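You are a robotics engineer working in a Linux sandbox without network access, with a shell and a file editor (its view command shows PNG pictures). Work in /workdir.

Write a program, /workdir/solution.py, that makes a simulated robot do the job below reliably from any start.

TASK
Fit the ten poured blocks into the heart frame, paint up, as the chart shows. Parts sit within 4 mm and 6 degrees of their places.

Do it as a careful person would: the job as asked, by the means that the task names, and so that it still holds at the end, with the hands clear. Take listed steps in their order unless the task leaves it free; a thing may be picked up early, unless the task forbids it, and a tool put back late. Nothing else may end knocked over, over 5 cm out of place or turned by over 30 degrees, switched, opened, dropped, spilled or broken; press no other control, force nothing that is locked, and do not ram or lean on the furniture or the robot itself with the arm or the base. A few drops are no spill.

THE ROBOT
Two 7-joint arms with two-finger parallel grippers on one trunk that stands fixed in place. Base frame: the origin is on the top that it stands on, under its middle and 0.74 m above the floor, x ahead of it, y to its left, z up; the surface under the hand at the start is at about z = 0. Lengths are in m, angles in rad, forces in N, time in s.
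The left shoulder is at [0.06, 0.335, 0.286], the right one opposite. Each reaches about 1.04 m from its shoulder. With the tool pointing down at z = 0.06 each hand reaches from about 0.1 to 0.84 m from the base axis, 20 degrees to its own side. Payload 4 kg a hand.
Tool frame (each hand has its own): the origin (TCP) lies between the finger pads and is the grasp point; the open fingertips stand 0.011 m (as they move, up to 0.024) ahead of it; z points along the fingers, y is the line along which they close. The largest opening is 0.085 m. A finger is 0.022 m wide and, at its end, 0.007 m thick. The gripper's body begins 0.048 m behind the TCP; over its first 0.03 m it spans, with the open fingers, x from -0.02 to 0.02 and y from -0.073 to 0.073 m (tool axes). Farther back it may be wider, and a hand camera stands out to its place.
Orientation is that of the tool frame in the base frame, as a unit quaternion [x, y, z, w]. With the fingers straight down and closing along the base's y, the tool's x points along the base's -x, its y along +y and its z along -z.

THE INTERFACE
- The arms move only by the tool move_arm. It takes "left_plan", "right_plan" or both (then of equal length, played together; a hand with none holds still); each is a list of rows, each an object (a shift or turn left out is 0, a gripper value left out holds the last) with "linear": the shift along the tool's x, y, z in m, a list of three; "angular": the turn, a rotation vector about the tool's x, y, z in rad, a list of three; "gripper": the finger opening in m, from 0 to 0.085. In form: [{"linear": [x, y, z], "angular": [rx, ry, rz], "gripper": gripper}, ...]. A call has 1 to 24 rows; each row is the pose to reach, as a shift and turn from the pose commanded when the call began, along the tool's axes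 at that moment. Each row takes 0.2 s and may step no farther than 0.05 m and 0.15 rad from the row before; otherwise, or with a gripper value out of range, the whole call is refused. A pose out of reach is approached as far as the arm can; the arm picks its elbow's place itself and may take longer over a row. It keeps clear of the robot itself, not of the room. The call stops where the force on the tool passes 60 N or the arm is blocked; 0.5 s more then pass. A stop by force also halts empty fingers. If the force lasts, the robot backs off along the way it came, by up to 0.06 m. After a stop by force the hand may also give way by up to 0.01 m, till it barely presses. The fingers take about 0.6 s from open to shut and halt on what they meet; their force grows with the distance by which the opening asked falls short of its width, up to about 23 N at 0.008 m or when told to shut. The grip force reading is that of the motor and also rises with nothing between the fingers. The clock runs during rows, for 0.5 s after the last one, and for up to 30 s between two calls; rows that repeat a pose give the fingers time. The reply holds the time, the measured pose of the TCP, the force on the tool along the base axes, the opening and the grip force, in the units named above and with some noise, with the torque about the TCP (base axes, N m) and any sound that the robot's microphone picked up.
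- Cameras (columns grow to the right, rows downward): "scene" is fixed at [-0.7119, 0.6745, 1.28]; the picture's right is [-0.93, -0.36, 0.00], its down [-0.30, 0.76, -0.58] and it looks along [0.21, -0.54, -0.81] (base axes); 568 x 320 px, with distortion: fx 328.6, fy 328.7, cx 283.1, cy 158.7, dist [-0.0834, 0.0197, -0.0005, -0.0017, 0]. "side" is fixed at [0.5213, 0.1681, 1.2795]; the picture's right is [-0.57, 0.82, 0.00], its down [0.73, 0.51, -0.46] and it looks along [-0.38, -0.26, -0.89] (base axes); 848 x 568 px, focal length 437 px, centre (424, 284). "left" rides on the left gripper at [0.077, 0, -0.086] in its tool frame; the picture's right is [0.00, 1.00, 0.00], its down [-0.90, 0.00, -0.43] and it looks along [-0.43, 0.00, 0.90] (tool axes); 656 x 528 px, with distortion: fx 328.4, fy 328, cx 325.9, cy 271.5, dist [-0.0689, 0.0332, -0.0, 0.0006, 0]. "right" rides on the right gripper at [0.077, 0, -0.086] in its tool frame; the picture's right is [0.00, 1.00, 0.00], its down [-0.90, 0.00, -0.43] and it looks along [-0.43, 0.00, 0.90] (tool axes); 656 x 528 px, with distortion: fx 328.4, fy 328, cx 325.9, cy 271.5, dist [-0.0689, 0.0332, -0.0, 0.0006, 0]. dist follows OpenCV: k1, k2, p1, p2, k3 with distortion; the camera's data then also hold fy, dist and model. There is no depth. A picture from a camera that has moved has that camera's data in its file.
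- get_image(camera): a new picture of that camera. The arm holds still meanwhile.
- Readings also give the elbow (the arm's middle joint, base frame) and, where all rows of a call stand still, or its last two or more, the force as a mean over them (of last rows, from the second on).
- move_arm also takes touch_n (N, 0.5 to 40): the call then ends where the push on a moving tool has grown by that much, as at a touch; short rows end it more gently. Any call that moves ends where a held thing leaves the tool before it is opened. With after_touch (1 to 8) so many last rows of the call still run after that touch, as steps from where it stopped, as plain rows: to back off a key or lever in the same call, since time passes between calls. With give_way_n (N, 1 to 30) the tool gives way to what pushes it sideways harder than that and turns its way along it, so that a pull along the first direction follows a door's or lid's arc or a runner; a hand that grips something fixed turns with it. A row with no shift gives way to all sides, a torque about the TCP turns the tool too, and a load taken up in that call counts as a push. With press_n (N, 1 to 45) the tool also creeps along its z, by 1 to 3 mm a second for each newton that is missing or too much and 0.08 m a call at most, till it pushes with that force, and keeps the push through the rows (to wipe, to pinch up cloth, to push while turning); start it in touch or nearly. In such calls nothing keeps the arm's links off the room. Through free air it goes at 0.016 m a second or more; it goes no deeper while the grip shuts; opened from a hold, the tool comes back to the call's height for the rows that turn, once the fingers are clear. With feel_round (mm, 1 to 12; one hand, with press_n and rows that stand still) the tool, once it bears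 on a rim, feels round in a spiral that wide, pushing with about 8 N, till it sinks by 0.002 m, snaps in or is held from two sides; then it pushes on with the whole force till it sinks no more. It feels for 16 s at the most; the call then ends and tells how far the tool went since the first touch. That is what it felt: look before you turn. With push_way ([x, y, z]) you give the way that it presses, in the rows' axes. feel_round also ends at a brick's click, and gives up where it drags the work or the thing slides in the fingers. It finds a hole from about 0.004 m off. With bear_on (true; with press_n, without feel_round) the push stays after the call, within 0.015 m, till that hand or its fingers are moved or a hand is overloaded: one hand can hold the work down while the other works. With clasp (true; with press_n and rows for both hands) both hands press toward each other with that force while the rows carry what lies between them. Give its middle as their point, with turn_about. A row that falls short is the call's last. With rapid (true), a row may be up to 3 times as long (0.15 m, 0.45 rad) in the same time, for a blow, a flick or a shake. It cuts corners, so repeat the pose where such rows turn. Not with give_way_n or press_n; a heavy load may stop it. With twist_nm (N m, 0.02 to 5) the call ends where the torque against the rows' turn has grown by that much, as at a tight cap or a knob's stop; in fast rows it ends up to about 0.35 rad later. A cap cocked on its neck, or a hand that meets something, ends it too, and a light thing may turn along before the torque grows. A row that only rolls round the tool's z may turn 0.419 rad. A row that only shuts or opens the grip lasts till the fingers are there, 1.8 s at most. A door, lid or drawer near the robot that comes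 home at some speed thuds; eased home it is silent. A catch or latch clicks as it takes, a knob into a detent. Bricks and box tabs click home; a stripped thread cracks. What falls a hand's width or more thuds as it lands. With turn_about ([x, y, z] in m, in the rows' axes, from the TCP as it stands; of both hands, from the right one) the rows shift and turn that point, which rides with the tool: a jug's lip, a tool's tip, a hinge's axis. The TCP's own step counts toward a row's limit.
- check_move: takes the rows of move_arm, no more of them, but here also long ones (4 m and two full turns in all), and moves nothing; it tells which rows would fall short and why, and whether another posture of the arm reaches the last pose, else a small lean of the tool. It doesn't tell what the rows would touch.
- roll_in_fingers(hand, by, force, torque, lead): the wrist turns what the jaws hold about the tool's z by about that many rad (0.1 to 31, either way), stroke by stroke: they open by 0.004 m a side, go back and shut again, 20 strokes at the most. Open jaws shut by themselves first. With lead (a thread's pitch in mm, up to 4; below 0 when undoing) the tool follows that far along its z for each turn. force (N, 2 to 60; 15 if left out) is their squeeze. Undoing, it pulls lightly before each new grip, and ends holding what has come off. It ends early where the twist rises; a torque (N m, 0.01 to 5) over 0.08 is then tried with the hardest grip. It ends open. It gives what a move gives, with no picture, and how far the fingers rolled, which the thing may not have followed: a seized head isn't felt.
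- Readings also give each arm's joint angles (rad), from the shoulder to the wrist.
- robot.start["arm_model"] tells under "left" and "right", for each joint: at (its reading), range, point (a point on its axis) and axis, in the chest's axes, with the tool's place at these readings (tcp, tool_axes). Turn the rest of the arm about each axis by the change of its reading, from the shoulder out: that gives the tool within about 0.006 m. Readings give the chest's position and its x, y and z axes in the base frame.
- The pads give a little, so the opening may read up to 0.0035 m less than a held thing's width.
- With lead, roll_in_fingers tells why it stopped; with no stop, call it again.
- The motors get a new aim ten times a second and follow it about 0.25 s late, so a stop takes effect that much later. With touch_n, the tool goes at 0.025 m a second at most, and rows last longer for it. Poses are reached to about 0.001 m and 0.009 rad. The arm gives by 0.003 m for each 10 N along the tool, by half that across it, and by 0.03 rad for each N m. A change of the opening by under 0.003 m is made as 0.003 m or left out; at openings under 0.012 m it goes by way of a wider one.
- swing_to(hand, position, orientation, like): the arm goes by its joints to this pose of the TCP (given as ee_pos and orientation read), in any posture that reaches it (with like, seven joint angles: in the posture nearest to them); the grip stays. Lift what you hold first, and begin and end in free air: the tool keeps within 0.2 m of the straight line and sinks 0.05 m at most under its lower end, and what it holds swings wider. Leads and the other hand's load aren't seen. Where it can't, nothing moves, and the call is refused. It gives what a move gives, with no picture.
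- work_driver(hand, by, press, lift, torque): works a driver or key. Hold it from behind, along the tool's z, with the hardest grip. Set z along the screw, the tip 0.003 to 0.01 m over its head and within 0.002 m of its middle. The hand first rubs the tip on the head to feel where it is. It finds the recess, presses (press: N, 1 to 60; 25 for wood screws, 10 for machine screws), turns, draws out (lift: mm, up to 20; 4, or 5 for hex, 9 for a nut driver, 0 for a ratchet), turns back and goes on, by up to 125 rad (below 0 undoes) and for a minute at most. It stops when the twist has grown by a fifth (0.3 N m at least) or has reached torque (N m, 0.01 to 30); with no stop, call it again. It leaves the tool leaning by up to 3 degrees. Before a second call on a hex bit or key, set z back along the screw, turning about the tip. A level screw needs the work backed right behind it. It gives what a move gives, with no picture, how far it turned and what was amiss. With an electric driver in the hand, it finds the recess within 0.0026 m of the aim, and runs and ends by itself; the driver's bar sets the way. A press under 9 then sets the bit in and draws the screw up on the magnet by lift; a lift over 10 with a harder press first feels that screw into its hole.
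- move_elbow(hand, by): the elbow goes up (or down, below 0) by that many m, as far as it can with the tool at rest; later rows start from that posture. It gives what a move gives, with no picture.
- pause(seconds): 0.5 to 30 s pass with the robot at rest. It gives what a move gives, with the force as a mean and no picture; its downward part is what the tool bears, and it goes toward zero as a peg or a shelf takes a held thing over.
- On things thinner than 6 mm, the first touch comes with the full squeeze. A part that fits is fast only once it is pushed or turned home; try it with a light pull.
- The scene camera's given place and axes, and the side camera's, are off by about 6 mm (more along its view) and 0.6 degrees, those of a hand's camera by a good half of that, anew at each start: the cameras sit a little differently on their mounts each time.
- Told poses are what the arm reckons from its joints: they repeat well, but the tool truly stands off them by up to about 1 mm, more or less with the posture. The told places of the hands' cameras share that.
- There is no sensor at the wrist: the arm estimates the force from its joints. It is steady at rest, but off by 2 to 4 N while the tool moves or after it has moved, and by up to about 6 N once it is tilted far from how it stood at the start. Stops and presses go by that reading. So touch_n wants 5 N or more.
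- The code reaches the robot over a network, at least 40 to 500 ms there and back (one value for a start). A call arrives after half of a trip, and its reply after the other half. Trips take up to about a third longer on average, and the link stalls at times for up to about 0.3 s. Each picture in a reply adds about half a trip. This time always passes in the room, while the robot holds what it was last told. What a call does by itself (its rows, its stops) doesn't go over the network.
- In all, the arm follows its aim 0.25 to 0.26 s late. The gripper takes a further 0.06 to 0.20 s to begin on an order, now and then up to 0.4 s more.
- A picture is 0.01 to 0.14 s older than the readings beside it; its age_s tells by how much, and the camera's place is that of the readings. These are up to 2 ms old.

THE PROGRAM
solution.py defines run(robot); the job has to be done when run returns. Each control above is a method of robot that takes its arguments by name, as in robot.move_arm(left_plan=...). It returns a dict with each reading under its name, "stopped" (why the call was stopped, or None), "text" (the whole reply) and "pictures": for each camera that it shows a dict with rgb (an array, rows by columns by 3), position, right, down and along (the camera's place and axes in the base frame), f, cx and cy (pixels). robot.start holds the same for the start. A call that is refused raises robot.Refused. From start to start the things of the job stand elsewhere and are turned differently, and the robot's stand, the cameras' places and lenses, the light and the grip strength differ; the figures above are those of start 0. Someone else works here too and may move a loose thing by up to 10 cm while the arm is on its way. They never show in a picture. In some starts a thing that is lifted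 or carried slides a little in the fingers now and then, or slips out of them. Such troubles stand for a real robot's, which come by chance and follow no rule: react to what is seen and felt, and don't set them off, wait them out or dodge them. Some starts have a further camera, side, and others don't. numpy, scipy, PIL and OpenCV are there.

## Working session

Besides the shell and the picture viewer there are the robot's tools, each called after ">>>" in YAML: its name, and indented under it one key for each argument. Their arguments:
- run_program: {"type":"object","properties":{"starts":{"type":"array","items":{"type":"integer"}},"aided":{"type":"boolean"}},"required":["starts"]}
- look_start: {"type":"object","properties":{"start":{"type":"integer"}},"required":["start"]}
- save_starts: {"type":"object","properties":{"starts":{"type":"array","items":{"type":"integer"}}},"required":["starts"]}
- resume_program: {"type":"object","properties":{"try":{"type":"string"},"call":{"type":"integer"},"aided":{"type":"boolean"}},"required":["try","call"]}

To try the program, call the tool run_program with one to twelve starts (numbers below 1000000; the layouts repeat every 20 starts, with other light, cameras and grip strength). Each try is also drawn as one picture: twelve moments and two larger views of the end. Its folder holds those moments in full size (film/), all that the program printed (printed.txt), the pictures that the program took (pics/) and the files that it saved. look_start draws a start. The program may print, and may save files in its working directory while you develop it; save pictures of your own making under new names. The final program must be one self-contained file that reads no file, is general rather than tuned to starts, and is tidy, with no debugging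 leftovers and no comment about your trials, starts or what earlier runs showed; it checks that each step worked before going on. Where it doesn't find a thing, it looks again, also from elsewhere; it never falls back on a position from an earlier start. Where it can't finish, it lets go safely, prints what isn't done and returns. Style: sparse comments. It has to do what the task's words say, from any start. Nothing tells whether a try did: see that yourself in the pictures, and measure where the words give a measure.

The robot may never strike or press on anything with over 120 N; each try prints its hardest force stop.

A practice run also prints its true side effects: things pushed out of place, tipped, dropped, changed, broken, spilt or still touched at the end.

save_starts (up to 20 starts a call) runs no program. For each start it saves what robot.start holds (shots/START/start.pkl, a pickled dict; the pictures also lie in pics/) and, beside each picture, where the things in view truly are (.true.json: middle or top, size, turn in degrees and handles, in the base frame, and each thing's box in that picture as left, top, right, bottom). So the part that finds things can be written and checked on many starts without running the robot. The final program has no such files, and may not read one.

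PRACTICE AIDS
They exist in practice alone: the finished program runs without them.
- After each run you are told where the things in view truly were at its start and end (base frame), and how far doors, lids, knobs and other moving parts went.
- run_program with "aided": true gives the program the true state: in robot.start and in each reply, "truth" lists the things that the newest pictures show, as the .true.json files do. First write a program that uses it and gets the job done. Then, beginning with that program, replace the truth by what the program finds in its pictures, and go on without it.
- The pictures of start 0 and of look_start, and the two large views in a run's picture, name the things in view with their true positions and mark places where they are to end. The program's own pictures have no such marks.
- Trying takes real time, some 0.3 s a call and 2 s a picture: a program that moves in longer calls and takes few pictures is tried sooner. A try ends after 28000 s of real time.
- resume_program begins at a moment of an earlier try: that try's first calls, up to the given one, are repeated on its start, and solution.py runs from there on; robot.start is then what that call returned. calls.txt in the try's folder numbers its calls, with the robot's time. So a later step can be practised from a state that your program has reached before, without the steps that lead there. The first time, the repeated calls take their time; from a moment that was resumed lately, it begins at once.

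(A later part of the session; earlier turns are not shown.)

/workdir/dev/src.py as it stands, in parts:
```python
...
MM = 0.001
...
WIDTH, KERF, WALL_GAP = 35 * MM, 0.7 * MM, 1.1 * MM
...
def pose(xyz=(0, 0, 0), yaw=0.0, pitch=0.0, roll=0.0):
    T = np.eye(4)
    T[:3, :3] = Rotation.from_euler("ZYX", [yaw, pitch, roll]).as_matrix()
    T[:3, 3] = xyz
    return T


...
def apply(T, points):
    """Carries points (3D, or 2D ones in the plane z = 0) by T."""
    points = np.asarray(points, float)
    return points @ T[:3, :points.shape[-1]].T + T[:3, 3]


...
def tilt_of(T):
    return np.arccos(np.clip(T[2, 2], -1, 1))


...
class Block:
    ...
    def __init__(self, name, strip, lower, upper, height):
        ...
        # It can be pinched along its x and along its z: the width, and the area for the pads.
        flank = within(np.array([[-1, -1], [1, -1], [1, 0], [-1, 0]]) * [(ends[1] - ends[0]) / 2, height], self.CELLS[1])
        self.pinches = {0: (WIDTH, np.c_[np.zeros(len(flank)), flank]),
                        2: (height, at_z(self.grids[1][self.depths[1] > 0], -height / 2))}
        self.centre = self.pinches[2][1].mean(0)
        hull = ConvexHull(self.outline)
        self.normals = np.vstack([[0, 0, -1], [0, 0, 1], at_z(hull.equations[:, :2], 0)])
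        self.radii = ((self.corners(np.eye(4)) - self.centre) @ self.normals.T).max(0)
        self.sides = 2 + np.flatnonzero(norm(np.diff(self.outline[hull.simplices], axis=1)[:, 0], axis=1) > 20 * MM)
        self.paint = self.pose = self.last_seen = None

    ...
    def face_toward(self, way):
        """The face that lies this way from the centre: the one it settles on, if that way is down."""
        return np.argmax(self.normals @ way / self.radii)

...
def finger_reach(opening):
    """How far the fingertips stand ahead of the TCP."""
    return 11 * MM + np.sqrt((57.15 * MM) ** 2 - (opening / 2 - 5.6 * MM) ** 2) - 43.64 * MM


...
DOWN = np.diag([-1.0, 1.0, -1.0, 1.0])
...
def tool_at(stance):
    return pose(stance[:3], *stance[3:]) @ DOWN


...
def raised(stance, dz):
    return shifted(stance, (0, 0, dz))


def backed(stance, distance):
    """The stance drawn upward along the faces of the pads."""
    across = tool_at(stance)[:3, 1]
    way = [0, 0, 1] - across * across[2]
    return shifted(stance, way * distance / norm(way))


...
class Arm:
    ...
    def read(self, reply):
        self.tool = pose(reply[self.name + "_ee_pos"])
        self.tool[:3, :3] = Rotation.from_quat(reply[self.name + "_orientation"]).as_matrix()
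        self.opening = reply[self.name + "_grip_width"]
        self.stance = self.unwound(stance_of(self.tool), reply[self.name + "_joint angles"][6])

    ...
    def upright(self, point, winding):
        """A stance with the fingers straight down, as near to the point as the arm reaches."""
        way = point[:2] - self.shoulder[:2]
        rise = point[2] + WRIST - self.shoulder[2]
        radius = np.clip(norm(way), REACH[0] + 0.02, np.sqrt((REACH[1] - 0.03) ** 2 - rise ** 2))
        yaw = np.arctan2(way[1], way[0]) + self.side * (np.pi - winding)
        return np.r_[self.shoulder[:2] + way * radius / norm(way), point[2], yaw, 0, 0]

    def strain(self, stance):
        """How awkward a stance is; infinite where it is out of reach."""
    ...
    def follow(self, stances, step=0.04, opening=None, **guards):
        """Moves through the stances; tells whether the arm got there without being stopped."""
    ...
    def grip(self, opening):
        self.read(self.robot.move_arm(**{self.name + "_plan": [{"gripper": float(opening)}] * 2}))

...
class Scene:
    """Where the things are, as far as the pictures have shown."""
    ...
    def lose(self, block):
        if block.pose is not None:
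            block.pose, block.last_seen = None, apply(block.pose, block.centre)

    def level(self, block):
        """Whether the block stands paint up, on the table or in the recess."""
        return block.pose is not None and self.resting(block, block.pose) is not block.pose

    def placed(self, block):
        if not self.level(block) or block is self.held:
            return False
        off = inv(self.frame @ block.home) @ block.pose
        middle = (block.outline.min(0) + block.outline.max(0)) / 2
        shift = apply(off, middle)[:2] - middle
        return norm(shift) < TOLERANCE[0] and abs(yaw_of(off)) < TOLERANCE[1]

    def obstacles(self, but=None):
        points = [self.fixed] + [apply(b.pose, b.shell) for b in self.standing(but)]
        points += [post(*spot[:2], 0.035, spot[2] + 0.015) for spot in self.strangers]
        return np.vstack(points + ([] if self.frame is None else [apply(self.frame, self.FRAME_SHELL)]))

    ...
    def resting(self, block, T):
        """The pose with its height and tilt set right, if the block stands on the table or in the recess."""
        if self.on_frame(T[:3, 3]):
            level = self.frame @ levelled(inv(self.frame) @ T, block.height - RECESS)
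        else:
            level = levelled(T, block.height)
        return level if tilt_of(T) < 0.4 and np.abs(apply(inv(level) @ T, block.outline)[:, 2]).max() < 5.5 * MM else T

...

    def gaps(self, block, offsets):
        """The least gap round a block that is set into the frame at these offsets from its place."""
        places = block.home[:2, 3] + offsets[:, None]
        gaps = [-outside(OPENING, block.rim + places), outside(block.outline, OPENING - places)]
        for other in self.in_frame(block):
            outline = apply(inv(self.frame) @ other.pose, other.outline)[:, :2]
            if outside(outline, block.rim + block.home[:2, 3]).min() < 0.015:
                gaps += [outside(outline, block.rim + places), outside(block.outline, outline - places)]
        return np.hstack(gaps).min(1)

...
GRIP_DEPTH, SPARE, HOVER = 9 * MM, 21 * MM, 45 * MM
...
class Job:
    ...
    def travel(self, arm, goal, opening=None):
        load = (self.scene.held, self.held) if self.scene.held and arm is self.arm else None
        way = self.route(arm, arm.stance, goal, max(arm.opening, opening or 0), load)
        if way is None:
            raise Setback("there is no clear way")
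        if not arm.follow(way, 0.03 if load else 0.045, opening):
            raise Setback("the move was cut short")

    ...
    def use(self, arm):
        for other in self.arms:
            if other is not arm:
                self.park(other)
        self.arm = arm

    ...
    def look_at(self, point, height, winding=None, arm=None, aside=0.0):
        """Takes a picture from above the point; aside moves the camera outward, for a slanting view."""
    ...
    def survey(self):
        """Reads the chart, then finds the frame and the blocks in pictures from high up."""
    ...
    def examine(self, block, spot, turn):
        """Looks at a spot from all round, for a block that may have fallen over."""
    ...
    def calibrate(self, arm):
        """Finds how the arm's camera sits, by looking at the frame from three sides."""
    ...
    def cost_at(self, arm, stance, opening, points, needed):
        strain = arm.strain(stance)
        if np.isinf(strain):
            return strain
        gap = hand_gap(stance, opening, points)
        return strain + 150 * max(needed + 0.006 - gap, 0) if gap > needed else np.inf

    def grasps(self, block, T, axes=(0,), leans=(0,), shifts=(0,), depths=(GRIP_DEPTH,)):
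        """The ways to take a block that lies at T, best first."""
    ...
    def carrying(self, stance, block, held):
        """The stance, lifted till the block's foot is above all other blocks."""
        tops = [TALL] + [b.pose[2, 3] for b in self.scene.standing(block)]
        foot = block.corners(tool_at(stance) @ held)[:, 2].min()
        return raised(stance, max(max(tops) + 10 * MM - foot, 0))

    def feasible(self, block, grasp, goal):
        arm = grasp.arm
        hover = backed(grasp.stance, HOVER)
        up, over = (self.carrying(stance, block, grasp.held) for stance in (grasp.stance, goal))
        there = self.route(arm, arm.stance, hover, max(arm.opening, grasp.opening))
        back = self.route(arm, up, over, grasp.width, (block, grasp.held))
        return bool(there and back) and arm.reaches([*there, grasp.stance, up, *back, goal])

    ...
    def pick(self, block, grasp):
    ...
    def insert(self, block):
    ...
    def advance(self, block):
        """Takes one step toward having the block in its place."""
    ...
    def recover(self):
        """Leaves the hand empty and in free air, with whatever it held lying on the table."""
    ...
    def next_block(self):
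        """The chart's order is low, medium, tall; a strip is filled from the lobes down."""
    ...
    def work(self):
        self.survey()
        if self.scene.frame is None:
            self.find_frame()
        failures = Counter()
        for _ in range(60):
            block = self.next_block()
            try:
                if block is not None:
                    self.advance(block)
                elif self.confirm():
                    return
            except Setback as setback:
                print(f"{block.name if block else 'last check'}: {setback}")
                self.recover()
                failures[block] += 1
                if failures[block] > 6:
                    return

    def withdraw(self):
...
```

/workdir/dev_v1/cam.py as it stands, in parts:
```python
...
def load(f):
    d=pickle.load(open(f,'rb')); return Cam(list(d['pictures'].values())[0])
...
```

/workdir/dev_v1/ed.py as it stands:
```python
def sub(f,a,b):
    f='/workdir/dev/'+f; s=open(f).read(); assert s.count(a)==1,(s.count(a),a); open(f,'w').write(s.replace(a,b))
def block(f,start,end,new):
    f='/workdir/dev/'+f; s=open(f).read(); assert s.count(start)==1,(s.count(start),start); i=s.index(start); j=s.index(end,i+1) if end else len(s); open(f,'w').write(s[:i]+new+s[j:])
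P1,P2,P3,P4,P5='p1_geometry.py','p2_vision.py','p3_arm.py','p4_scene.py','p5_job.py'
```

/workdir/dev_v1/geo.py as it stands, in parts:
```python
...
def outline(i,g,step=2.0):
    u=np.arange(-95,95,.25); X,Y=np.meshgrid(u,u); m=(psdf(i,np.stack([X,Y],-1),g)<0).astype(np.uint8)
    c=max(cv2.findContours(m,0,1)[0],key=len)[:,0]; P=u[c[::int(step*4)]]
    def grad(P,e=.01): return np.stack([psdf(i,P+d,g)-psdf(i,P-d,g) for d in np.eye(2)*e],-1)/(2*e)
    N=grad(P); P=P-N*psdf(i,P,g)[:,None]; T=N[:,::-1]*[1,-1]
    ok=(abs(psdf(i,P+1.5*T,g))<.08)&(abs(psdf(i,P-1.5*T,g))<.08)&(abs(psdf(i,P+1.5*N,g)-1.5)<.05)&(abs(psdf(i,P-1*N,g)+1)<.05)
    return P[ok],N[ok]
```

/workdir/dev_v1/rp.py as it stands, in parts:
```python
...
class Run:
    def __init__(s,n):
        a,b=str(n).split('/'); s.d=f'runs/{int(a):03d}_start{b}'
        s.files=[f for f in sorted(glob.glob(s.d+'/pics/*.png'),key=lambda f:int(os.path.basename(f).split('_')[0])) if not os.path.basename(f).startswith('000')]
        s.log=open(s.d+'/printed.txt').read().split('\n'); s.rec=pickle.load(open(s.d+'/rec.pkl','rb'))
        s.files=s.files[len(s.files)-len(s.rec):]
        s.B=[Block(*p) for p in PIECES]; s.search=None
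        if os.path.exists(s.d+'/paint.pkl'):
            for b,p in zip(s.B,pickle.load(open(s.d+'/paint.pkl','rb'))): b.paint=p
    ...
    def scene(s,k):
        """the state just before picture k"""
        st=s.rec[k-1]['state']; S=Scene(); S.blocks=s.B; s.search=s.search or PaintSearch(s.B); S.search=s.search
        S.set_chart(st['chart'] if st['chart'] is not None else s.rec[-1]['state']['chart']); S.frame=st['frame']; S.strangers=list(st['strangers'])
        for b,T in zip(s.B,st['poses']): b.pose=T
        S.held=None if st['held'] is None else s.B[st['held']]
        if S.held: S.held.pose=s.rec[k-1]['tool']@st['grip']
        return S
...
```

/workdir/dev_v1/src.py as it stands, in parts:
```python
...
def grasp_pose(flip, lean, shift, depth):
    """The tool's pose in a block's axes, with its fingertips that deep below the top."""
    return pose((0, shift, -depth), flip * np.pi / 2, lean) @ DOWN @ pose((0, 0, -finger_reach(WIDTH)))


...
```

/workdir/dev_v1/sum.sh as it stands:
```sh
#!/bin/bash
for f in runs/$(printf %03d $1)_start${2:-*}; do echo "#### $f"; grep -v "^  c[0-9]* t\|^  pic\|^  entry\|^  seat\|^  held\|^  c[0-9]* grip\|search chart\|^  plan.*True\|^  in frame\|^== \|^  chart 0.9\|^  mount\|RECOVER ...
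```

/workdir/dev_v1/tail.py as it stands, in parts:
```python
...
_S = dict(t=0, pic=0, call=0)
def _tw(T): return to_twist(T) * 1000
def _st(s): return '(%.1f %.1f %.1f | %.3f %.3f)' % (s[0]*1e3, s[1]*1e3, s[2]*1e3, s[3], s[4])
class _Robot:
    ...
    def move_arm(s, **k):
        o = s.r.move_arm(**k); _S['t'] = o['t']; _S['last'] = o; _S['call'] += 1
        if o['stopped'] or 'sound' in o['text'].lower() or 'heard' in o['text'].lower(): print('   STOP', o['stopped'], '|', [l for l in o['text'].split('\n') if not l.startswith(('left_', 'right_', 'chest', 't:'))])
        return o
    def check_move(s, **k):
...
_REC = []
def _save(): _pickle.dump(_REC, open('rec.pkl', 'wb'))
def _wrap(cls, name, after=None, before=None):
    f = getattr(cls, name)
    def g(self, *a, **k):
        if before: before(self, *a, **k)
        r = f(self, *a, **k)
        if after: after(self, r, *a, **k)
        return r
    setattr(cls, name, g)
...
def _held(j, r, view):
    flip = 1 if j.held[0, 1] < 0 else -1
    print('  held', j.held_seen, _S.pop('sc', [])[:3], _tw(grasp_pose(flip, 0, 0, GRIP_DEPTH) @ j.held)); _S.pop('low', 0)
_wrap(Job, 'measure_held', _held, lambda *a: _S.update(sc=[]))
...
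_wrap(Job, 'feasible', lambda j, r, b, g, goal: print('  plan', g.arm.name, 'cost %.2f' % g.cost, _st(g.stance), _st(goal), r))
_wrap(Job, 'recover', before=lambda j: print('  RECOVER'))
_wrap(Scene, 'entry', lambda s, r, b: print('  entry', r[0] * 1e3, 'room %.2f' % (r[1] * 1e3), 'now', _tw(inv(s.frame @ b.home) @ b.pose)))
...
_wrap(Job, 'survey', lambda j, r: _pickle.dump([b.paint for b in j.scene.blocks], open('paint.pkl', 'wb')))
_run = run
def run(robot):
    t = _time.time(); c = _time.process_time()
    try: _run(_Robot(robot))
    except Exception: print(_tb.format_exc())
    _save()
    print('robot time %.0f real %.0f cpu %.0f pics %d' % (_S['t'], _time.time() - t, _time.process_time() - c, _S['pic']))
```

```bash
cd /workdir && cat > dev/e3.py <<'E'
import sys; sys.path.insert(0,'/workdir/dev')
from ed import *
sub(P1,'''        self.sides = 2 + np.flatnonzero(norm(np.diff(self.outline[hull.simplices], axis=1)[:, 0], axis=1) > 20 * MM)
''','''        lengths = norm(np.diff(self.outline[hull.simplices], axis=1)[:, 0], axis=1)
        self.sides = [k for k in 2 + np.flatnonzero(lengths > 20 * MM) if self.face_toward(self.normals[k]) == k]
''')
sub(P4,'''    def gaps(self''','''    def find_fallen(self, views, spot):
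        pass

    def gaps(self''')
sub(P5,'''        failures = Counter()
        for _ in range(60):
            block = self.next_block()
            try:
''','''        steps = Counter()
        while max(steps.values(), default=0) < 20:
            block = self.next_block()
            steps[block] += 1
            try:
''')
sub(P5,'''                self.recover()
                failures[block] += 1
                if failures[block] > 6:
                    return
''','''                self.recover()
''')
T='tail.py'
sub(T,"def _tw(T)","""import builtins as _b
_LOG = open('log.txt', 'w')
def print(*a, **k): _b.print(*a, file=_LOG, flush=True)
def _tw(T)""")
sub(T,"%.3f %.3f)' % (s[0]*1e3, s[1]*1e3, s[2]*1e3, s[3], s[4])","%.3f %.3f %.2f)' % (s[0]*1e3, s[1]*1e3, s[2]*1e3, *s[3:])")
sub(T,"print('   STOP', o['stopped'], '|', [l for l in o['text'].split('\\n') if not l.startswith(('left_', 'right_', 'chest', 't:'))])","print('   STOP', str(o['stopped'])[:75], '|', [l[:80] for l in o['text'].split('\\n') if not l.startswith(('left', 'right', 'chest', 't:', 'stopped'))])")
sub(T,"_tw(grasp_pose(flip, 0, 0, GRIP_DEPTH) @ j.held)","_tw(pose((0, 0, -GRIP_DEPTH), flip * np.pi / 2) @ DOWN @ pose((0, 0, -finger_reach(WIDTH))) @ j.held)")
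sub(T,"_wrap(Job, 'recover'","""_wrap(Job, 'drag', before=lambda j, b, s: print('  DRAG', j.scene.blocks.index(b), s * 1e3))
_wrap(Job, 'set_down', before=lambda j, b, L: print('  SETDOWN tilt %.2f rest tilt %.2f' % (tilt_of(L.release), tilt_of(L.rest)), L.rest[:3, 3] * 1e3))
def _fallen(s, views, spot):
    _REC[-1]['fallen'] = (len(views), spot); print('  FALLEN? pic%d' % _S['pic'], len(views), spot * 1e3); _save()
_wrap(Scene, 'find_fallen', lambda s, r, *a: print('  fallen ->', r, [(k, _tw(b.pose)) for k, b in enumerate(s.blocks) if b.pose is not None and not s.level(b)]), _fallen)
_wrap(Job, 'recover'""")
sub(T,"    print('robot time","    _b.print(''.join(l[:110].rstrip() + '\\n' for l in open('log.txt') if not l.startswith((' ', '==')))[-700:], end='')\n    _b.print('robot time")
sub(T,"_run = run\n","_run = run\n#HARNESS\n")
sub('rp.py',"open(s.d+'/printed.txt')","open(s.d+('/log.txt' if os.path.exists(s.d+'/log.txt') else '/printed.txt'))")
sub('rp.py',"S=Scene();","S=Scene([(.06,.335,.286),(.06,-.335,.286)]);")
E
python3 dev/e3.py; sed -i 's/printed.txt/log.txt/g' dev/sum.sh
cat > dev/build.sh <<'E'
#!/bin/bash
cd /workdir; cat dev/p[0-9]_*.py > dev/src.py
if [ "$1" = dev ]; then cat dev/src.py dev/tail.py > solution.py; fi
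if [ "$1" = dev ] && [ -n "$2" ]; then cat dev/$2.py >> solution.py; fi
if [ "$1" = final ]; then cp dev/src.py solution.py; fi
E
cat > dev/h_drop.py <<'E'

def _toss(job, block, rng, where):
    """practice only: lets a block fall so that it lands askew"""
    scene = job.scene
    for grasp in job.grasps(block, scene.resting(block, block.pose), (0,), (rng.choice([0, 0, .65, -.65]), 0))[::-1][:8]:
        arm = grasp.arm
        if arm.strain(grasp.stance) > 1: continue
        for _ in range(60):
            xy = where()
            st = arm.upright(np.r_[xy, 0.1], rng.uniform(-2, 2))
            if norm(st[:2] - xy) > .01: continue
            st[4], st[5] = (rng.uniform(-.3, .3), rng.choice([-1, 1]) * rng.uniform(.8, 1.0)) if rng.random() < .55 and not grasp.stance[4] ** 2 > .1 else (-np.sign(grasp.stance[4] + rng.normal() * .01) * rng.uniform(.85, 1.05), rng.uniform(-.4, .4))
            st = job.carrying(st, block, grasp.held)
            st[:2] += xy - (tool_at(st) @ grasp.held)[:2, 3]
            if job.cost_at(arm, st, .085, scene.obstacles(block), .012) < .5: break
        else: continue
        job.use(arm)
        if not arm.calibrated: job.calibrate(arm)
        if not job.feasible(block, grasp, st): continue
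        job.pick(block, grasp); job.travel(arm, st)
        print('TOSS', scene.blocks.index(block), _st(st))
        block.pose = arm.tool @ job.held; scene.held = None
        arm.grip(.085); arm.follow([backed(arm.stance, .06), raised(backed(arm.stance, .06), .05)]); scene.lose(block)
        return True
def _free_xy(job, rng):
    s = job.scene; P = cKDTree(np.vstack([s.obstacles()[:, :2]] + [b.last_seen[None, :2] for b in s.blocks if b.last_seen is not None]))
    for _ in range(2000):
        xy = np.array([rng.uniform(.17, .45), s.frame[1, 3] + rng.uniform(-.36, .36)])
        if P.query(xy)[0] > .06: return xy
    return xy
def _work(job):
    job.survey(); s = job.scene
    rng = np.random.default_rng(int(abs(job.arms[0].mount[0, 3]) * 1e7))
    n = rng.choice([3, 5, 7])
    while sum(map(s.placed, s.blocks)) < n:
        try: job.advance(job.next_block())
        except Setback as e: print('setback', e); job.recover()
    for k, b in enumerate([b for b in s.blocks if not s.placed(b) and b.pose is not None]):
        try:
            where = (lambda: apply(s.frame @ b.home, rng.uniform(-.015, .015, 2))[:2]) if k == 0 else (lambda: _free_xy(job, rng))
            if b.pose is not None and _toss(job, b, rng, where):
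                job.look_at(b.last_seen, .2)
                near = sorted(s.strangers, key=lambda p: norm(p - b.last_seen))[:1]
                if b.pose is None: job.examine(b, near[0] if near and norm(near[0] - b.last_seen) < .08 else b.last_seen, 1)
        except Setback as e: print('setback', e); job.recover()
Job.work = _work
E
dev/build.sh dev h_drop; python3 -m pyflakes solution.py 2>/dev/null | head; python3 -c "import ast;ast.parse(open('solution.py').read())"
```

```text
(no output)
```

>>> run_program:
  starts: [6,11,15]

```text
start 6: the program ran to its end; ended at 287 s after 160 calls; force stops 0; side effects: none; picture: runs/008_start6/film.png
truly, at the start (base frame, m): heart frame middle [0.402, -0.107, 0.015], turned -92.0 degrees; low poured block middle [0.507, -0.391, 0.01], turned 177.0 degrees; medium poured block middle [0.223, 0.148, 0.016], turned -149.0 degrees; medium poured block middle [0.376, -0.451, 0.016], turned -6.0 degrees; medium poured block middle [0.377, 0.228, 0.016], turned 42.0 degrees; tall poured block middle [0.257, -0.378, 0.021], turned 46.0 degrees; tall poured block middle [0.12, 0.009, 0.021], turned 13.0 degrees; medium poured block middle [0.139, -0.18, 0.016], turned 138.0 degrees; medium poured block middle [0.476, 0.254, 0.016], turned 146.0 degrees; medium poured block middle [0.331, -0.279, 0.016], turned 16.0 degrees; low poured block middle [0.427, 0.085, 0.01], turned -40.0 degrees; heart chart middle [0.629, -0.043, 0.133], turned -91.0 degrees
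truly, at the end (base frame, m): heart frame middle [0.402, -0.107, 0.015], turned -92.0 degrees; low poured block middle [0.43, -0.035, 0.03], turned -92.0 degrees; medium poured block middle [0.195, 0.065, 0.012], turned 174.0 degrees; medium poured block middle [0.329, -0.106, 0.05], turned -160.0 degrees; medium poured block middle [0.462, -0.072, 0.036], turned -92.0 degrees; tall poured block middle [0.257, -0.378, 0.021], turned 46.0 degrees; tall poured block middle [0.12, 0.009, 0.021], turned 13.0 degrees; medium poured block middle [0.139, -0.18, 0.016], turned 138.0 degrees; medium poured block middle [0.263, 0.099, 0.018], turned 90.0 degrees; medium poured block middle [0.331, -0.279, 0.016], turned 16.0 degrees; low poured block middle [0.425, -0.18, 0.03], turned -92.0 degrees; yellow collar middle [0.268, -0.66, 0.006], turned -90.0 degrees; steel stopper middle [0.411, -0.656, 0.04], turned -90.0 degrees; purple collar middle [0.333, -0.655, 0.006], turned -90.0 degrees; red collar middle [0.278, -0.725, 0.006], turned -90.0 degrees; steel stopper middle [0.411, -0.714, 0.04], turned -90.0 degrees
setback the fingers did not close on the block's faces
TOSS 3 (410.0 -66.8 109.0 | -4.314 0.947 0.16)
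TOSS 4 (241.3 37.1 101.9 | 2.494 0.126 0.95)
setback the move was cut short
TOSS 6 (319.8 102.5 103.8 | 0.967 1.027 -0.29)
Not done: middle left medium block, lower left medium block, upper right medium block, middle right medium blo
robot time 287 real 278 cpu 20 pics 52

start 11: the program ran to its end; ended at 467 s after 239 calls; force stops 0; side effects: none; picture: runs/008_start11/film.png
truly, at the start (base frame, m): heart frame middle [0.384, -0.079, 0.015], turned -90.0 degrees; low poured block middle [0.466, -0.308, 0.01], turned -28.0 degrees; medium poured block middle [0.153, 0.136, 0.016], turned 4.0 degrees; medium poured block middle [0.153, -0.283, 0.016], turned -158.0 degrees; medium poured block middle [0.367, 0.089, 0.016], turned 68.0 degrees; tall poured block middle [0.35, -0.307, 0.021], turned 73.0 degrees; tall poured block middle [0.197, -0.121, 0.021], turned -174.0 degrees; medium poured block middle [0.241, -0.389, 0.016], turned -9.0 degrees; medium poured block middle [0.196, -0.034, 0.016], turned 63.0 degrees; medium poured block middle [0.254, -0.27, 0.016], turned 56.0 degrees; low poured block middle [0.426, 0.202, 0.01], turned -19.0 degrees; heart chart middle [0.633, -0.092, 0.133], turned -90.0 degrees
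truly, at the end (base frame, m): heart frame middle [0.384, -0.079, 0.015], turned -90.0 degrees; low poured block middle [0.409, -0.006, 0.03], turned -90.0 degrees; medium poured block middle [0.356, -0.041, 0.036], turned -90.0 degrees; medium poured block middle [0.406, -0.041, 0.036], turned -90.0 degrees; medium poured block middle [0.443, -0.042, 0.036], turned -90.0 degrees; tall poured block middle [0.419, 0.169, 0.018], turned -53.0 degrees; tall poured block middle [0.135, 0.058, 0.018], turned 46.0 degrees; medium poured block middle [0.356, -0.086, 0.042], turned -130.0 degrees; medium poured block middle [0.4, -0.116, 0.036], turned -90.0 degrees; medium poured block middle [0.44, -0.116, 0.036], turned -90.0 degrees; low poured block middle [0.41, -0.151, 0.03], turned -90.0 degrees; heart chart middle [0.633, -0.092, 0.133], turned -90.0 degrees
setback the spot is not free
TOSS 7 (368.3 -105.4 100.0 | -0.840 0.891 -0.18)
TOSS 8 (215.2 42.8 119.7 | 1.310 -0.887 0.31)
TOSS 9 (398.5 145.3 114.4 | -3.130 0.249 -0.95)
setback the move was cut short
Not done: lower right medium block, upper tall block, lower tall block
robot time 467 real 499 cpu 29 pics 74

start 15: the program did not end by itself; ended at 29567 s after 18189 calls; force stops 0; side effects: none; picture: runs/008_start15/film.png
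truly, at the start (base frame, m): heart frame middle [0.368, -0.1, 0.015], turned -90.0 degrees; low poured block middle [0.174, -0.247, 0.01], turned -164.0 degrees; medium poured block middle [0.176, 0.156, 0.016], turned -137.0 degrees; medium poured block middle [0.259, -0.35, 0.016], turned -11.0 degrees; medium poured block middle [0.247, 0.07, 0.016], turned -101.0 degrees; tall poured block middle [0.18, -0.125, 0.021], turned 28.0 degrees; tall poured block middle [0.424, 0.201, 0.021], turned 102.0 degrees; medium poured block middle [0.334, -0.256, 0.016], turned -67.0 degrees; medium poured block middle [0.163, 0.063, 0.016], turned -5.0 degrees; medium poured block middle [0.454, -0.303, 0.016], turned -150.0 degrees; low poured block middle [0.437, 0.095, 0.01], turned -142.0 degrees; heart chart middle [0.612, -0.106, 0.133], turned -88.0 degrees
truly, at the end (base frame, m): heart frame middle [0.368, -0.1, 0.015], turned -90.0 degrees; low poured block middle [0.174, -0.247, 0.01], turned -164.0 degrees; medium poured block middle [0.176, 0.156, 0.016], turned -137.0 degrees; medium poured block middle [0.259, -0.35, 0.016], turned -11.0 degrees; medium poured block middle [0.247, 0.07, 0.016], turned -101.0 degrees; tall poured block middle [0.18, -0.125, 0.021], turned 28.0 degrees; tall poured block middle [0.424, 0.201, 0.021], turned 102.0 degrees; medium poured block middle [0.334, -0.256, 0.016], turned -67.0 degrees; medium poured block middle [0.163, 0.063, 0.016], turned -5.0 degrees; medium poured block middle [0.454, -0.303, 0.016], turned -150.0 degrees; low poured block middle [0.393, -0.172, 0.03], turned -90.0 degrees; heart chart middle [0.612, -0.106, 0.133], turned -88.0 degrees; yellow collar middle [0.268, -0.66, 0.006], turned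 -90.0 degrees; steel stopper middle [0.411, -0.656, 0.04], turned -90.0 degrees; purple collar middle [0.333, -0.655, 0.006], turned -90.0 degrees; red collar middle [0.278, -0.725, 0.006], turned -90.0 degrees
```

```bash
cd /workdir; du -sh runs/008_start15; head -c 9000 runs/008_start15/log.txt | cut -c1-190 | sed -n 22,62p; grep -v "^ " runs/008_start15/log.txt | cut -c1-12,20-70 | tail -4
```

```text
3.7G	runs/008_start15
  c14 t31 r -> (371.3 -100.1 150.0 | -2.505 0.000 0.00) err [ 0.54 -0.13 -0.7  -3.49 -3.18 -3.15] F [-0.2, 1.4, 2.6] w85.1 q3,7 0.14 0.079 
  pic7 frame True (366.9 -103.7 27.4 -1.575) fit 0.99/1.00 missing [] measured [] strangers [] low  3:0.07/0.58 9:0.79/0.87
  c16 t36 r -> (366.9 -103.7 190.0 | -4.406 0.000 0.00) err [-0.16  0.14  0.6  -2.37 -1.18 -1.61] F [-1.9, 2.8, 1.6] w85.1 q3,7 0.614 -1.648 
  pic8 frame True (365.1 -97.8 27.5 -1.575) fit 0.99/0.99 missing [] measured [] strangers [] low  8:0.82/0.75 9:0.88/1.00
  mount [-2.12 -1.93 -2.62  0.18  0.07  1.07] err 0.13
  pic9 frame True (367.9 -99.9 29.1 -1.577) fit 1.00/1.00 missing [] measured [0, 7, 9] strangers [] low  9:0.82/1.00 9:0.82/1.00
== c18 t36 block 1 right low block [442.88  91.39  19.83]
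  entry [-3.75 -1.  ] room 3.04 now [-263.16   44.74  -20.35   -0.25   -0.41 -901.78]
  plan right cost 0.11 (442.9 91.4 34.0 | -4.050 0.000 0.00) (396.5 -171.5 54.1 | -3.148 -0.001 0.00) True
  c20 t39 r -> (442.9 91.4 79.0 | -4.050 0.000 0.00) err [-0.68  0.31 -0.21 -1.45  2.68  0.92] F [-2.0, 1.0, 2.5] w56.2 q3,7 0.422 -1.477 
  pic10 frame True (366.7 -100.2 28.3 -1.574) fit 0.91/0.25 missing [] measured [1] strangers [] low 
  c22 t42 r -> (439.1 91.9 34.0 | -4.051 0.000 0.00) err [ 0.64 -0.6  -0.11 -1.6   4.47  0.04] F [-0.2, 0.9, 3.0] w55.9 q3,7 0.398 -1.459 
  c23 grip 0.0 -> 35.3
  pic11 frame False (366.7 -100.2 28.3 -1.574) fit 1.00/0.12 missing [] measured [1] strangers [] low 
  c25 t45 r -> (439.8 91.4 85.9 | -4.053 0.004 0.00) err [-0.7   0.1  -0.06  1.8   0.    0.  ] F [-0.8, 1.9, -0.5] w35.3 q3,7 0.421 -1.485 
  held False [0.99, 0.73, 0.85] [-0.19 -0.43  0.53 -6.42 -0.91  0.07]
  entry [-3.75 -1.  ] room 3.04 now [-263.66   43.28  -18.74   -2.      0.96 -907.59]
  c26 t48 r -> (394.9 -168.1 85.8 | -3.145 0.006 0.00) err [ 1.72 -0.18 -0.76 -4.42  1.55 -6.03] F [-0.7, 0.6, 1.0] w35.3 q3,7 0.141 -0.323 
  held True [0.98] [-0.15 -0.4   0.54 -6.45 -0.88  1.76]
  pic12 frame True (368.7 -99.9 29.3 -1.576) fit 0.97/0.58 missing [] measured [5] strangers [] low 
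  entry [-3.75 -1.  ] room 3.04 now [-3.3  -1.13 30.92  1.67  5.67 -1.26]
  c28 t52 r -> (396.8 -167.8 55.1 | -3.148 0.006 0.00) err [-0.55 -0.51 -0.18  8.73 -6.45  0.  ] F [-1.2, 2.5, 0.4] w35.3 q3,7 0.124 -0.305 
  held True [0.98] [-0.15 -0.4   0.55 -6.44 -0.82  1.53]
  pic13 frame True (368.3 -100.1 29.1 -1.576) fit 0.87/0.40 missing [] measured [] strangers [] low 
  seat [0.88 0.  ] now [-3.47 -1.21  1.19 -4.73 -0.96  8.26]
  c30 t54 r -> (397.3 -172.7 53.2 | -3.148 0.006 0.00) err [ 0.2   0.35  1.09 -1.74  1.56 -0.03] F [-0.2, 3.4, 4.2] w35.3 q3,7 0.129 -0.307 
  c31 grip 56.0 -> 56.2
  c32 t56 r -> (397.4 -172.1 113.3 | -3.150 0.008 0.00) err [-0.4  -0.42  0.8   1.99  3.99 -2.  ] F [-2.7, 0.6, 0.9] w56.2 q3,7 0.162 -0.342 
  pic14 frame True (368.5 -99.9 29.5 -1.574) fit 0.97/0.75 missing [] measured [1, 2, 5] strangers [] low  0:-0.13/0.40 9:-0.03/0.41
  in frame: 1(0.7 -0.4 0.0 -0.1°)
== c33 t56 block 0 left low block [ 173.74 -248.95   20.27]
  entry [ 3.75 -1.  ] room 3.04 now [  221.08  -223.32   -20.78    -1.31     2.21 -1289.62]
  c34 t60 r -> (240.0 -560.0 360.0 | -4.496 0.000 0.00) err [-0.5   1.2   0.   -1.17 -2.51 -3.12] F [-1.9, 0.9, 0.8] w56.2 q3,7 0.721 -0.518 
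  c35 t65 l -> (368.5 -99.9 220.0 | 0.293 0.000 0.00) err [-3.22 -0.81 -1.7  -4.4  -1.15  7.91] F [0.3, -1.5, 0.4] w85.1 q3,7 -1.154 1.337 
  pic15 frame True (365.5 -97.0 39.0 -1.568) fit 1.00/0.89 missing [] measured [] strangers [] low  2:0.11/1.00 6:-0.26/0.41 8:0.38/1.00
  c37 t70 l -> (365.5 -97.0 150.0 | 2.192 0.000 0.00) err [-0.26 -0.28 -0.6   2.89  2.74  5.34] F [-1.1, -0.9, -0.7] w85.1 q3,7 -0.677 -0.384 
  pic16 frame True (366.7 -103.5 39.1 -1.566) fit 0.57/0.91 missing [] measured [] strangers [] low  2:0.07/1.00 4:-0.16/1.00 6:0.00/1.00 7:0.00/1.00 9:0.27/0.83
  c39 t74 l -> (366.7 -103.5 190.0 | 4.087 0.000 0.00) err [-0.24  0.69  0.5  -4.28  3.54  6.29] F [-2.5, 1.8, -0.2] w85.1 q3,7 -0.222 -2.009 
  pic17 frame True (372.0 -100.1 39.0 -1.568) fit 0.51/0.88 missing [] measured [] strangers [] low  0:-0.60/1.00 3:0.29/1.00 5:0.84/1.00 7:0.19/1.00
  c41 t76 l -> (372.0 -100.1 190.0 | 4.097 0.000 0.00) err [ 0.68 -0.26 -0.1   0.68 -3.49 -6.31] F [-1.2, 1.3, -0.6] w85.1 q3,7 -0.22 -2.0 
  pic18 frame True (371.8 -99.9 38.9 -1.569) fit 0.97/0.89 missing [] measured [] strangers [] low  0:-0.59/1.00 3:0.31/1.00 7:0.15/1.00
setback the could not be calibrated
== c18151 t2ock 0 left low block [ 169.35 -258.74   19.99]
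setback the could not be calibrated
== c18178 t2ock 0 left low block [ 168.65 -259.62   20.01]
```

```bash
cd /workdir && grep -B7 -A2 "^setback" runs/008_start6/log.txt runs/008_start11/log.txt -h | cut -c1-200
```

```text
  entry [ 3.75 -1.  ] room 3.04 now [  357.85    87.3    -19.92     0.5     -0.54 -1582.38]
  plan right cost 0.17 (507.7 -396.8 34.0 | -4.760 0.000 0.00) (433.3 -36.0 53.9 | -3.178 0.000 0.00) True
  c44 t75 r -> (507.7 -396.8 79.0 | -4.760 0.000 0.00) err [ 0.63  0.39  0.59 -0.49  2.76 -2.9 ] F [1.5, 2.6, 0.5] w56.4 q3,7 0.531 -1.056 
  pic19 frame False (401.7 -106.3 28.9 -1.607) fit 0.00/0.02 missing [] measured [0, 3] strangers [] low 
  c46 t78 r -> (507.6 -394.1 34.0 | -4.760 0.000 0.00) err [-1.07  0.08 -0.41 -0.63  2.83 -0.07] F [-0.2, 1.7, 0.3] w55.9 q3,7 0.471 -1.011 
  c47 grip 0.0 -> 0.0
  c48 grip 56.0 -> 56.8
setback the fingers did not close on the block's faces
  RECOVER
  c49 t83 r -> (506.9 -394.2 150.0 | -4.760 0.000 0.01) err [-1.4  -0.8   0.4  -0.   -1.52 -4.21] F [-2.0, 2.8, 1.6] w56.4 q3,7 0.593 -1.131 
--
  c127 t219 l -> (227.5 118.4 165.0 | 4.741 0.000 0.00) err [-0.19  0.21  0.4  -0.24 -0.08  5.66] F [-1.8, -1.3, 0.9] w84.9 q3,7 -0.176 -2.546 
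  pic44 frame False (401.8 -106.6 28.6 -1.606) fit 0.51/0.44 missing [3, 4] measured [] strangers [(0.18, 0.08), (0.22, 0.08), (0.33, -0.14)] low  3:0.31/1.00 3:0.28/1.00 4:0.39/1.00 4:0.40/1.00 3:0.1
  FALLEN? pic44 4 [219.5   73.29  31.  ]
  fallen -> None []
  c129 t224 l -> (240.0 560.0 360.0 | 6.048 0.000 0.00) err [-0.4  -1.2   1.    0.82  4.21  1.52] F [0.4, 0.8, 0.2] w84.9 q3,7 0.663 -2.072 
  plan right cost 3.09 (323.4 -255.7 40.1 | -1.285 -0.650 0.00) (294.7 168.6 104.2 | -1.772 0.990 -0.39) True
  c132 t234 r -> (323.4 -255.7 85.1 | -1.285 -0.650 0.00) err [   2.98  -10.26    8.85 -151.46   27.99   -7.65] F [-3.2, -0.2, 0.4] w56.4 q3,7 1.595 -0.449 FAILED
setback the move was cut short
  RECOVER
  c133 t235 r -> (326.4 -266.0 150.0 | -1.436 -0.622 -0.01) err [-0.5   0.1   1.1  -1.56 -1.62  4.85] F [-3.6, 0.0, 0.0] w56.4 q3,7 1.623 -0.271 
--
  pic42 frame False (384.1 -78.8 29.0 -1.554) fit 0.00/0.00 missing [3, 7, 9] measured [] strangers [] low  3:0.00/0.99 3:0.00/0.99
  c128 t241 r -> (144.3 -263.6 94.3 | -1.178 -0.847 -0.01) err [-0.5   0.    0.03  0.59  4.17 -2.69] F [-0.7, -0.5, -3.9] w35.6 q3,7 -0.302 -0.188 
  held True [0.98, 0.99, 0.99] [   0.     11.61   -1.95 -850.      0.     -0.  ]
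  SETDOWN tilt 0.00 rest tilt 0.00 [ 216.42 -302.95   31.  ]
  c129 t243 r -> (208.8 -284.6 94.1 | -1.179 -0.850 0.00) err [-0.05 -0.89  0.41 -4.96 -1.31  6.2 ] F [-1.4, -0.2, -2.3] w35.6 q3,7 -0.168 -0.112 
  held False [0.0, 0.0, 0.0] [   0.     11.61   -1.95 -850.      0.     -0.  ]
  pic43 frame False (384.1 -78.8 29.0 -1.554) fit 0.00/0.00 missing [7] measured [] strangers [(0.24, -0.36)] low  9:0.28/1.00 7:0.42/1.00 7:0.35/1.00 7:0.29/1.00 7:0.35/1.00
setback the spot is not free
  RECOVER
  c131 grip 0.0 -> 35.6
--
  c229 t446 r -> (350.6 -306.4 118.2 | -0.293 0.004 -0.00) err [-0.4  -0.6  -0.26  0.    0.    0.  ] F [-0.3, -0.4, -4.0] w35.2 q3,7 1.691 1.709 
  held True [0.92, 0.93, 0.0] [-0.55  0.17  0.27 -9.44 -0.43 -3.94]
  c231 t454 r -> (398.5 145.3 114.4 | -3.130 0.249 -0.95) err [-1.08  0.2   0.07  6.14 -3.19  2.08] F [0.9, -2.2, -1.3] w35.2 q3,7 2.063 0.082 
TOSS 9 (398.5 145.3 114.4 | -3.130 0.249 -0.95)
  c232 grip 85.0 -> 84.8
  c233 t458 r -> (413.2 101.2 201.1 | -3.122 0.247 -0.95) err [-0.43 -0.37  0.04  0.33 -0.13  2.75] F [-1.4, -1.6, -2.0] w84.8 q3,7 1.958 0.028 
  c234 t461 r -> (401.8 174.0 200.0 | -2.664 0.000 0.00) err [   9.01  -42.5     1.   -271.07  140.62 -555.58] F [-0.7, -0.9, -0.1] w84.8 q3,7 1.592 -1.401 FAILED
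setback the move was cut short
  RECOVER
  c235 t462 r -> (410.8 131.5 221.0 | -2.935 0.141 -0.56) err [ 0.   -0.4   0.2  -0.54  1.91  0.16] F [-0.4, -2.2, 0.5] w84.8 q3,7 1.564 -1.377 
```

```bash
cd /workdir && python3 - <<'E'
import glob,os
fs=sorted(glob.glob('runs/008_start15/pics/*'),key=lambda f:int(os.path.basename(f).split('_')[0]))
for f in fs:
    if int(os.path.basename(f).split('_')[0])>70: os.remove(f)
E
ls -la runs/008_start15 | head -20; head -n 200 runs/008_start15/log.txt > /tmp/l && mv /tmp/l runs/008_start15/log.txt; df -h /workdir | tail -1; sed -n '130,134p' runs/008_start6/calls.txt | cut -c1-400; grep -h "^  c" runs/008_start11/log.txt | tail -22 | cut -c1-170;  python3 - <<'E'
import pickle
s=pickle.load(open('/workdir/shots/0/start.pkl','rb')); import pprint
for n in ('left','right'):
    m=s['arm_model'][n]; print({k:m[k] for k in m})
E
```

```text
total 6236
drwxr-xr-x  4 agent agent    4096 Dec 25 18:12 .
drwxr-xr-x 14 agent agent    4096 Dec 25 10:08 ..
-rw-r--r--  1 agent agent  445515 Jan  1  1970 calls.txt
drwxr-xr-x  2 agent agent    4096 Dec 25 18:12 film
-rw-r--r--  1 agent agent 1172231 Jan  1  1970 film.png
-rw-r--r--  1 agent agent 2622144 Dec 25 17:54 log.txt
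-rw-r--r--  1 agent agent 1451324 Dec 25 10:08 paint.pkl
drwxr-xr-x  2 agent agent  577536 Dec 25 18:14 pics
-rw-r--r--  1 agent agent       0 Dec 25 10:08 printed.txt
-rw-r--r--  1 agent agent   84211 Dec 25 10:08 solution.py
/dev/vda        252G  2.0G   80G   3% /
130 223.7 s check_move
131 229.7 s move_arm
132 234.0 s move_arm
133 235.2 s move_arm
134 236.2 s move_arm
  c206 t394 l -> (215.2 42.8 119.7 | 1.310 -0.887 0.31) err [-0.16  1.09 -0.43 -5.72 -0.62  9.58] F [-1.3, 0.2, -1.2] w35.2 q3,7 -0.632 0.016 
  c207 grip 85.0 -> 85.2
  c208 t397 l -> (227.0 43.7 227.9 | 1.304 -0.888 0.32) err [-0.43 -0.45  0.62  2.44  1.62 -1.28] F [-1.6, -1.4, -0.4] w85.2 q3,7 -0.654 0.087 
  c209 t401 l -> (212.4 76.0 200.0 | 1.484 0.000 0.00) err [ 0.24 -0.15 -0.5  -3.87 -1.73 -7.  ] F [-0.7, 0.7, -0.6] w85.2 q3,7 -0.977 0.353 
  c211 grip 85.0 -> 85.2
  c212 t407 l -> (162.4 75.5 165.0 | -0.147 0.000 0.00) err [-0.27  0.1   0.6  -3.25  5.98 -0.45] F [0.6, 1.1, -0.4] w85.2 q3,7 -1.391 1.389 
  c214 t412 l -> (214.4 26.1 165.0 | 1.541 0.000 0.00) err [ 0.13  0.71  0.    6.12 -1.43 -1.4 ] F [-0.6, 0.7, -0.8] w85.2 q3,7 -0.782 0.12 
  c216 t418 l -> (262.3 74.5 165.0 | 3.240 0.000 0.00) err [-0.34 -0.02 -0.3   1.16 -2.1   1.9 ] F [-0.6, -0.4, -0.1] w85.2 q3,7 -0.346 -1.126 
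  c218 t422 l -> (224.8 116.2 165.0 | 4.727 0.000 0.00) err [ 0.81  0.28 -0.2   2.06 -0.07  8.49] F [0.0, -0.4, -0.6] w85.2 q3,7 -0.098 -2.527 
  c220 t426 l -> (240.0 560.0 360.0 | 6.048 0.000 0.00) err [ 2.8  -0.8   1.   -7.45  2.47  3.73] F [0.7, 0.4, 0.5] w85.2 q3,7 0.73 -2.075 
  c224 t439 r -> (351.9 -305.7 101.0 | -0.281 0.000 0.00) err [-0.22 -0.59 -0.11  0.13 -3.96  0.56] F [-0.2, -1.0, -0.5] w56.4 q3,7 1.744 1.658 
  c226 t442 r -> (350.0 -306.6 56.0 | -0.294 0.000 0.00) err [ 0.27  0.49  0.09  2.5   5.65 -2.85] F [-0.3, -0.6, 0.3] w56.4 q3,7 1.908 1.527 
  c227 grip 0.0 -> 35.2
  c229 t446 r -> (350.6 -306.4 118.2 | -0.293 0.004 -0.00) err [-0.4  -0.6  -0.26  0.    0.    0.  ] F [-0.3, -0.4, -4.0] w35.2 q3,7 1.691 1.709 
  c231 t454 r -> (398.5 145.3 114.4 | -3.130 0.249 -0.95) err [-1.08  0.2   0.07  6.14 -3.19  2.08] F [0.9, -2.2, -1.3] w35.2 q3,7 2.063 0.082 
  c232 grip 85.0 -> 84.8
  c233 t458 r -> (413.2 101.2 201.1 | -3.122 0.247 -0.95) err [-0.43 -0.37  0.04  0.33 -0.13  2.75] F [-1.4, -1.6, -2.0] w84.8 q3,7 1.958 0.028 
  c234 t461 r -> (401.8 174.0 200.0 | -2.664 0.000 0.00) err [   9.01  -42.5     1.   -271.07  140.62 -555.58] F [-0.7, -0.9, -0.1] w84.8 q3,7 1.592 -1.401 FAILED
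  c235 t462 r -> (410.8 131.5 221.0 | -2.935 0.141 -0.56) err [ 0.   -0.4   0.2  -0.54  1.91  0.16] F [-0.4, -2.2, 0.5] w84.8 q3,7 1.564 -1.377 
  c236 grip 56.0 -> 56.0
  c238 t466 l -> (242.8 559.2 361.0 | 6.041 0.002 0.00) err [ 0.1  -0.3   0.   -4.21  2.24  1.74] F [0.7, 0.4, -0.1] w85.2 q3,7 0.726 -2.079 
  c239 t467 r -> (410.6 131.1 300.0 | -2.933 0.141 -0.56) err [-0.5  0.   0.3  0.   0.   0. ] F [0.0, -0.8, -0.8] w56.0 q3,7 1.445 -1.312 
{'at': [-0.05376, 0.36652, -0.68382, 1.63223, 0.24295, 1.22958, 2.46196], 'range': [[-3.05433, 3.05433], [-2.19911, 2.19911], [-3.05433, 3.05433], [0.03491, 2.53073], [-3.05433, 3.05433], [-2.04204, 2.04204], [-3.05433, 3.05433]], 'point': [[0.06, 0.33, -0.1283], [0.0597, 0.3354, 0.0], [0.1347, 0.3458, 0.1964], [0.2065, 0.3447, 0.3943], [0.3558, 0.2161, 0.326], [0.4333, 0.1533, 0.2905], [0.4332, 0.1532, 0.1231]], 'axis': [[0.0, 0.0, -1.0], [-0.0537, 0.9986, 0.0], [0.3579, 0.0192, 0.9336], [0.5474, 0.8056, -0.2265], [0.7331, -0.5922, -0.3346], [0.6285, 0.7778, 0.0003], [0.0002, 0.0002, -1.0]], 'slides': [False, False, False, False, False, False, False], 'tcp': [0.4333, 0.1532, -0.019], 'tool_axes': [[-1.0, 0.0, -0.0002], [0.0, 1.0, 0.0002], [0.0002, 0.0002, -1.0]]}
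{'at': [-0.59533, 0.5503, -1.00897, 1.57464, 0.47944, 1.28474, 2.65674], 'range': [[-3.05433, 3.05433], [-2.19911, 2.19911], [-3.05433, 3.05433], [0.03491, 2.53073], [-3.05433, 3.05433], [-2.04204, 2.04204], [-3.05433, 3.05433]], 'point': [[0.06, -0.33, -0.1283], [0.057, -0.3345, 0.0], [0.1445, -0.4014, 0.1794], [0.2337, -0.4577, 0.3615], [0.4087, -0.3591, 0.3056], [0.4985, -0.3116, 0.2757], [0.4985, -0.3115, 0.1082]], 'axis': [[0.0, 0.0, 1.0], [0.5608, 0.8279, 0.0], [-0.4329, 0.2933, -0.8524], [-0.2984, 0.8456, 0.4425], [-0.8489, -0.4471, 0.2819], [-0.466, 0.8848, 0.0], [-0.0002, -0.0001, 1.0]], 'slides': [False, False, False, False, False, False, False], 'tcp': [0.4985, -0.3114, -0.0338], 'tool_axes': [[-1.0, 0.0001, -0.0002], [0.0001, 1.0, 0.0001], [0.0002, 0.0001, -1.0]]}
```

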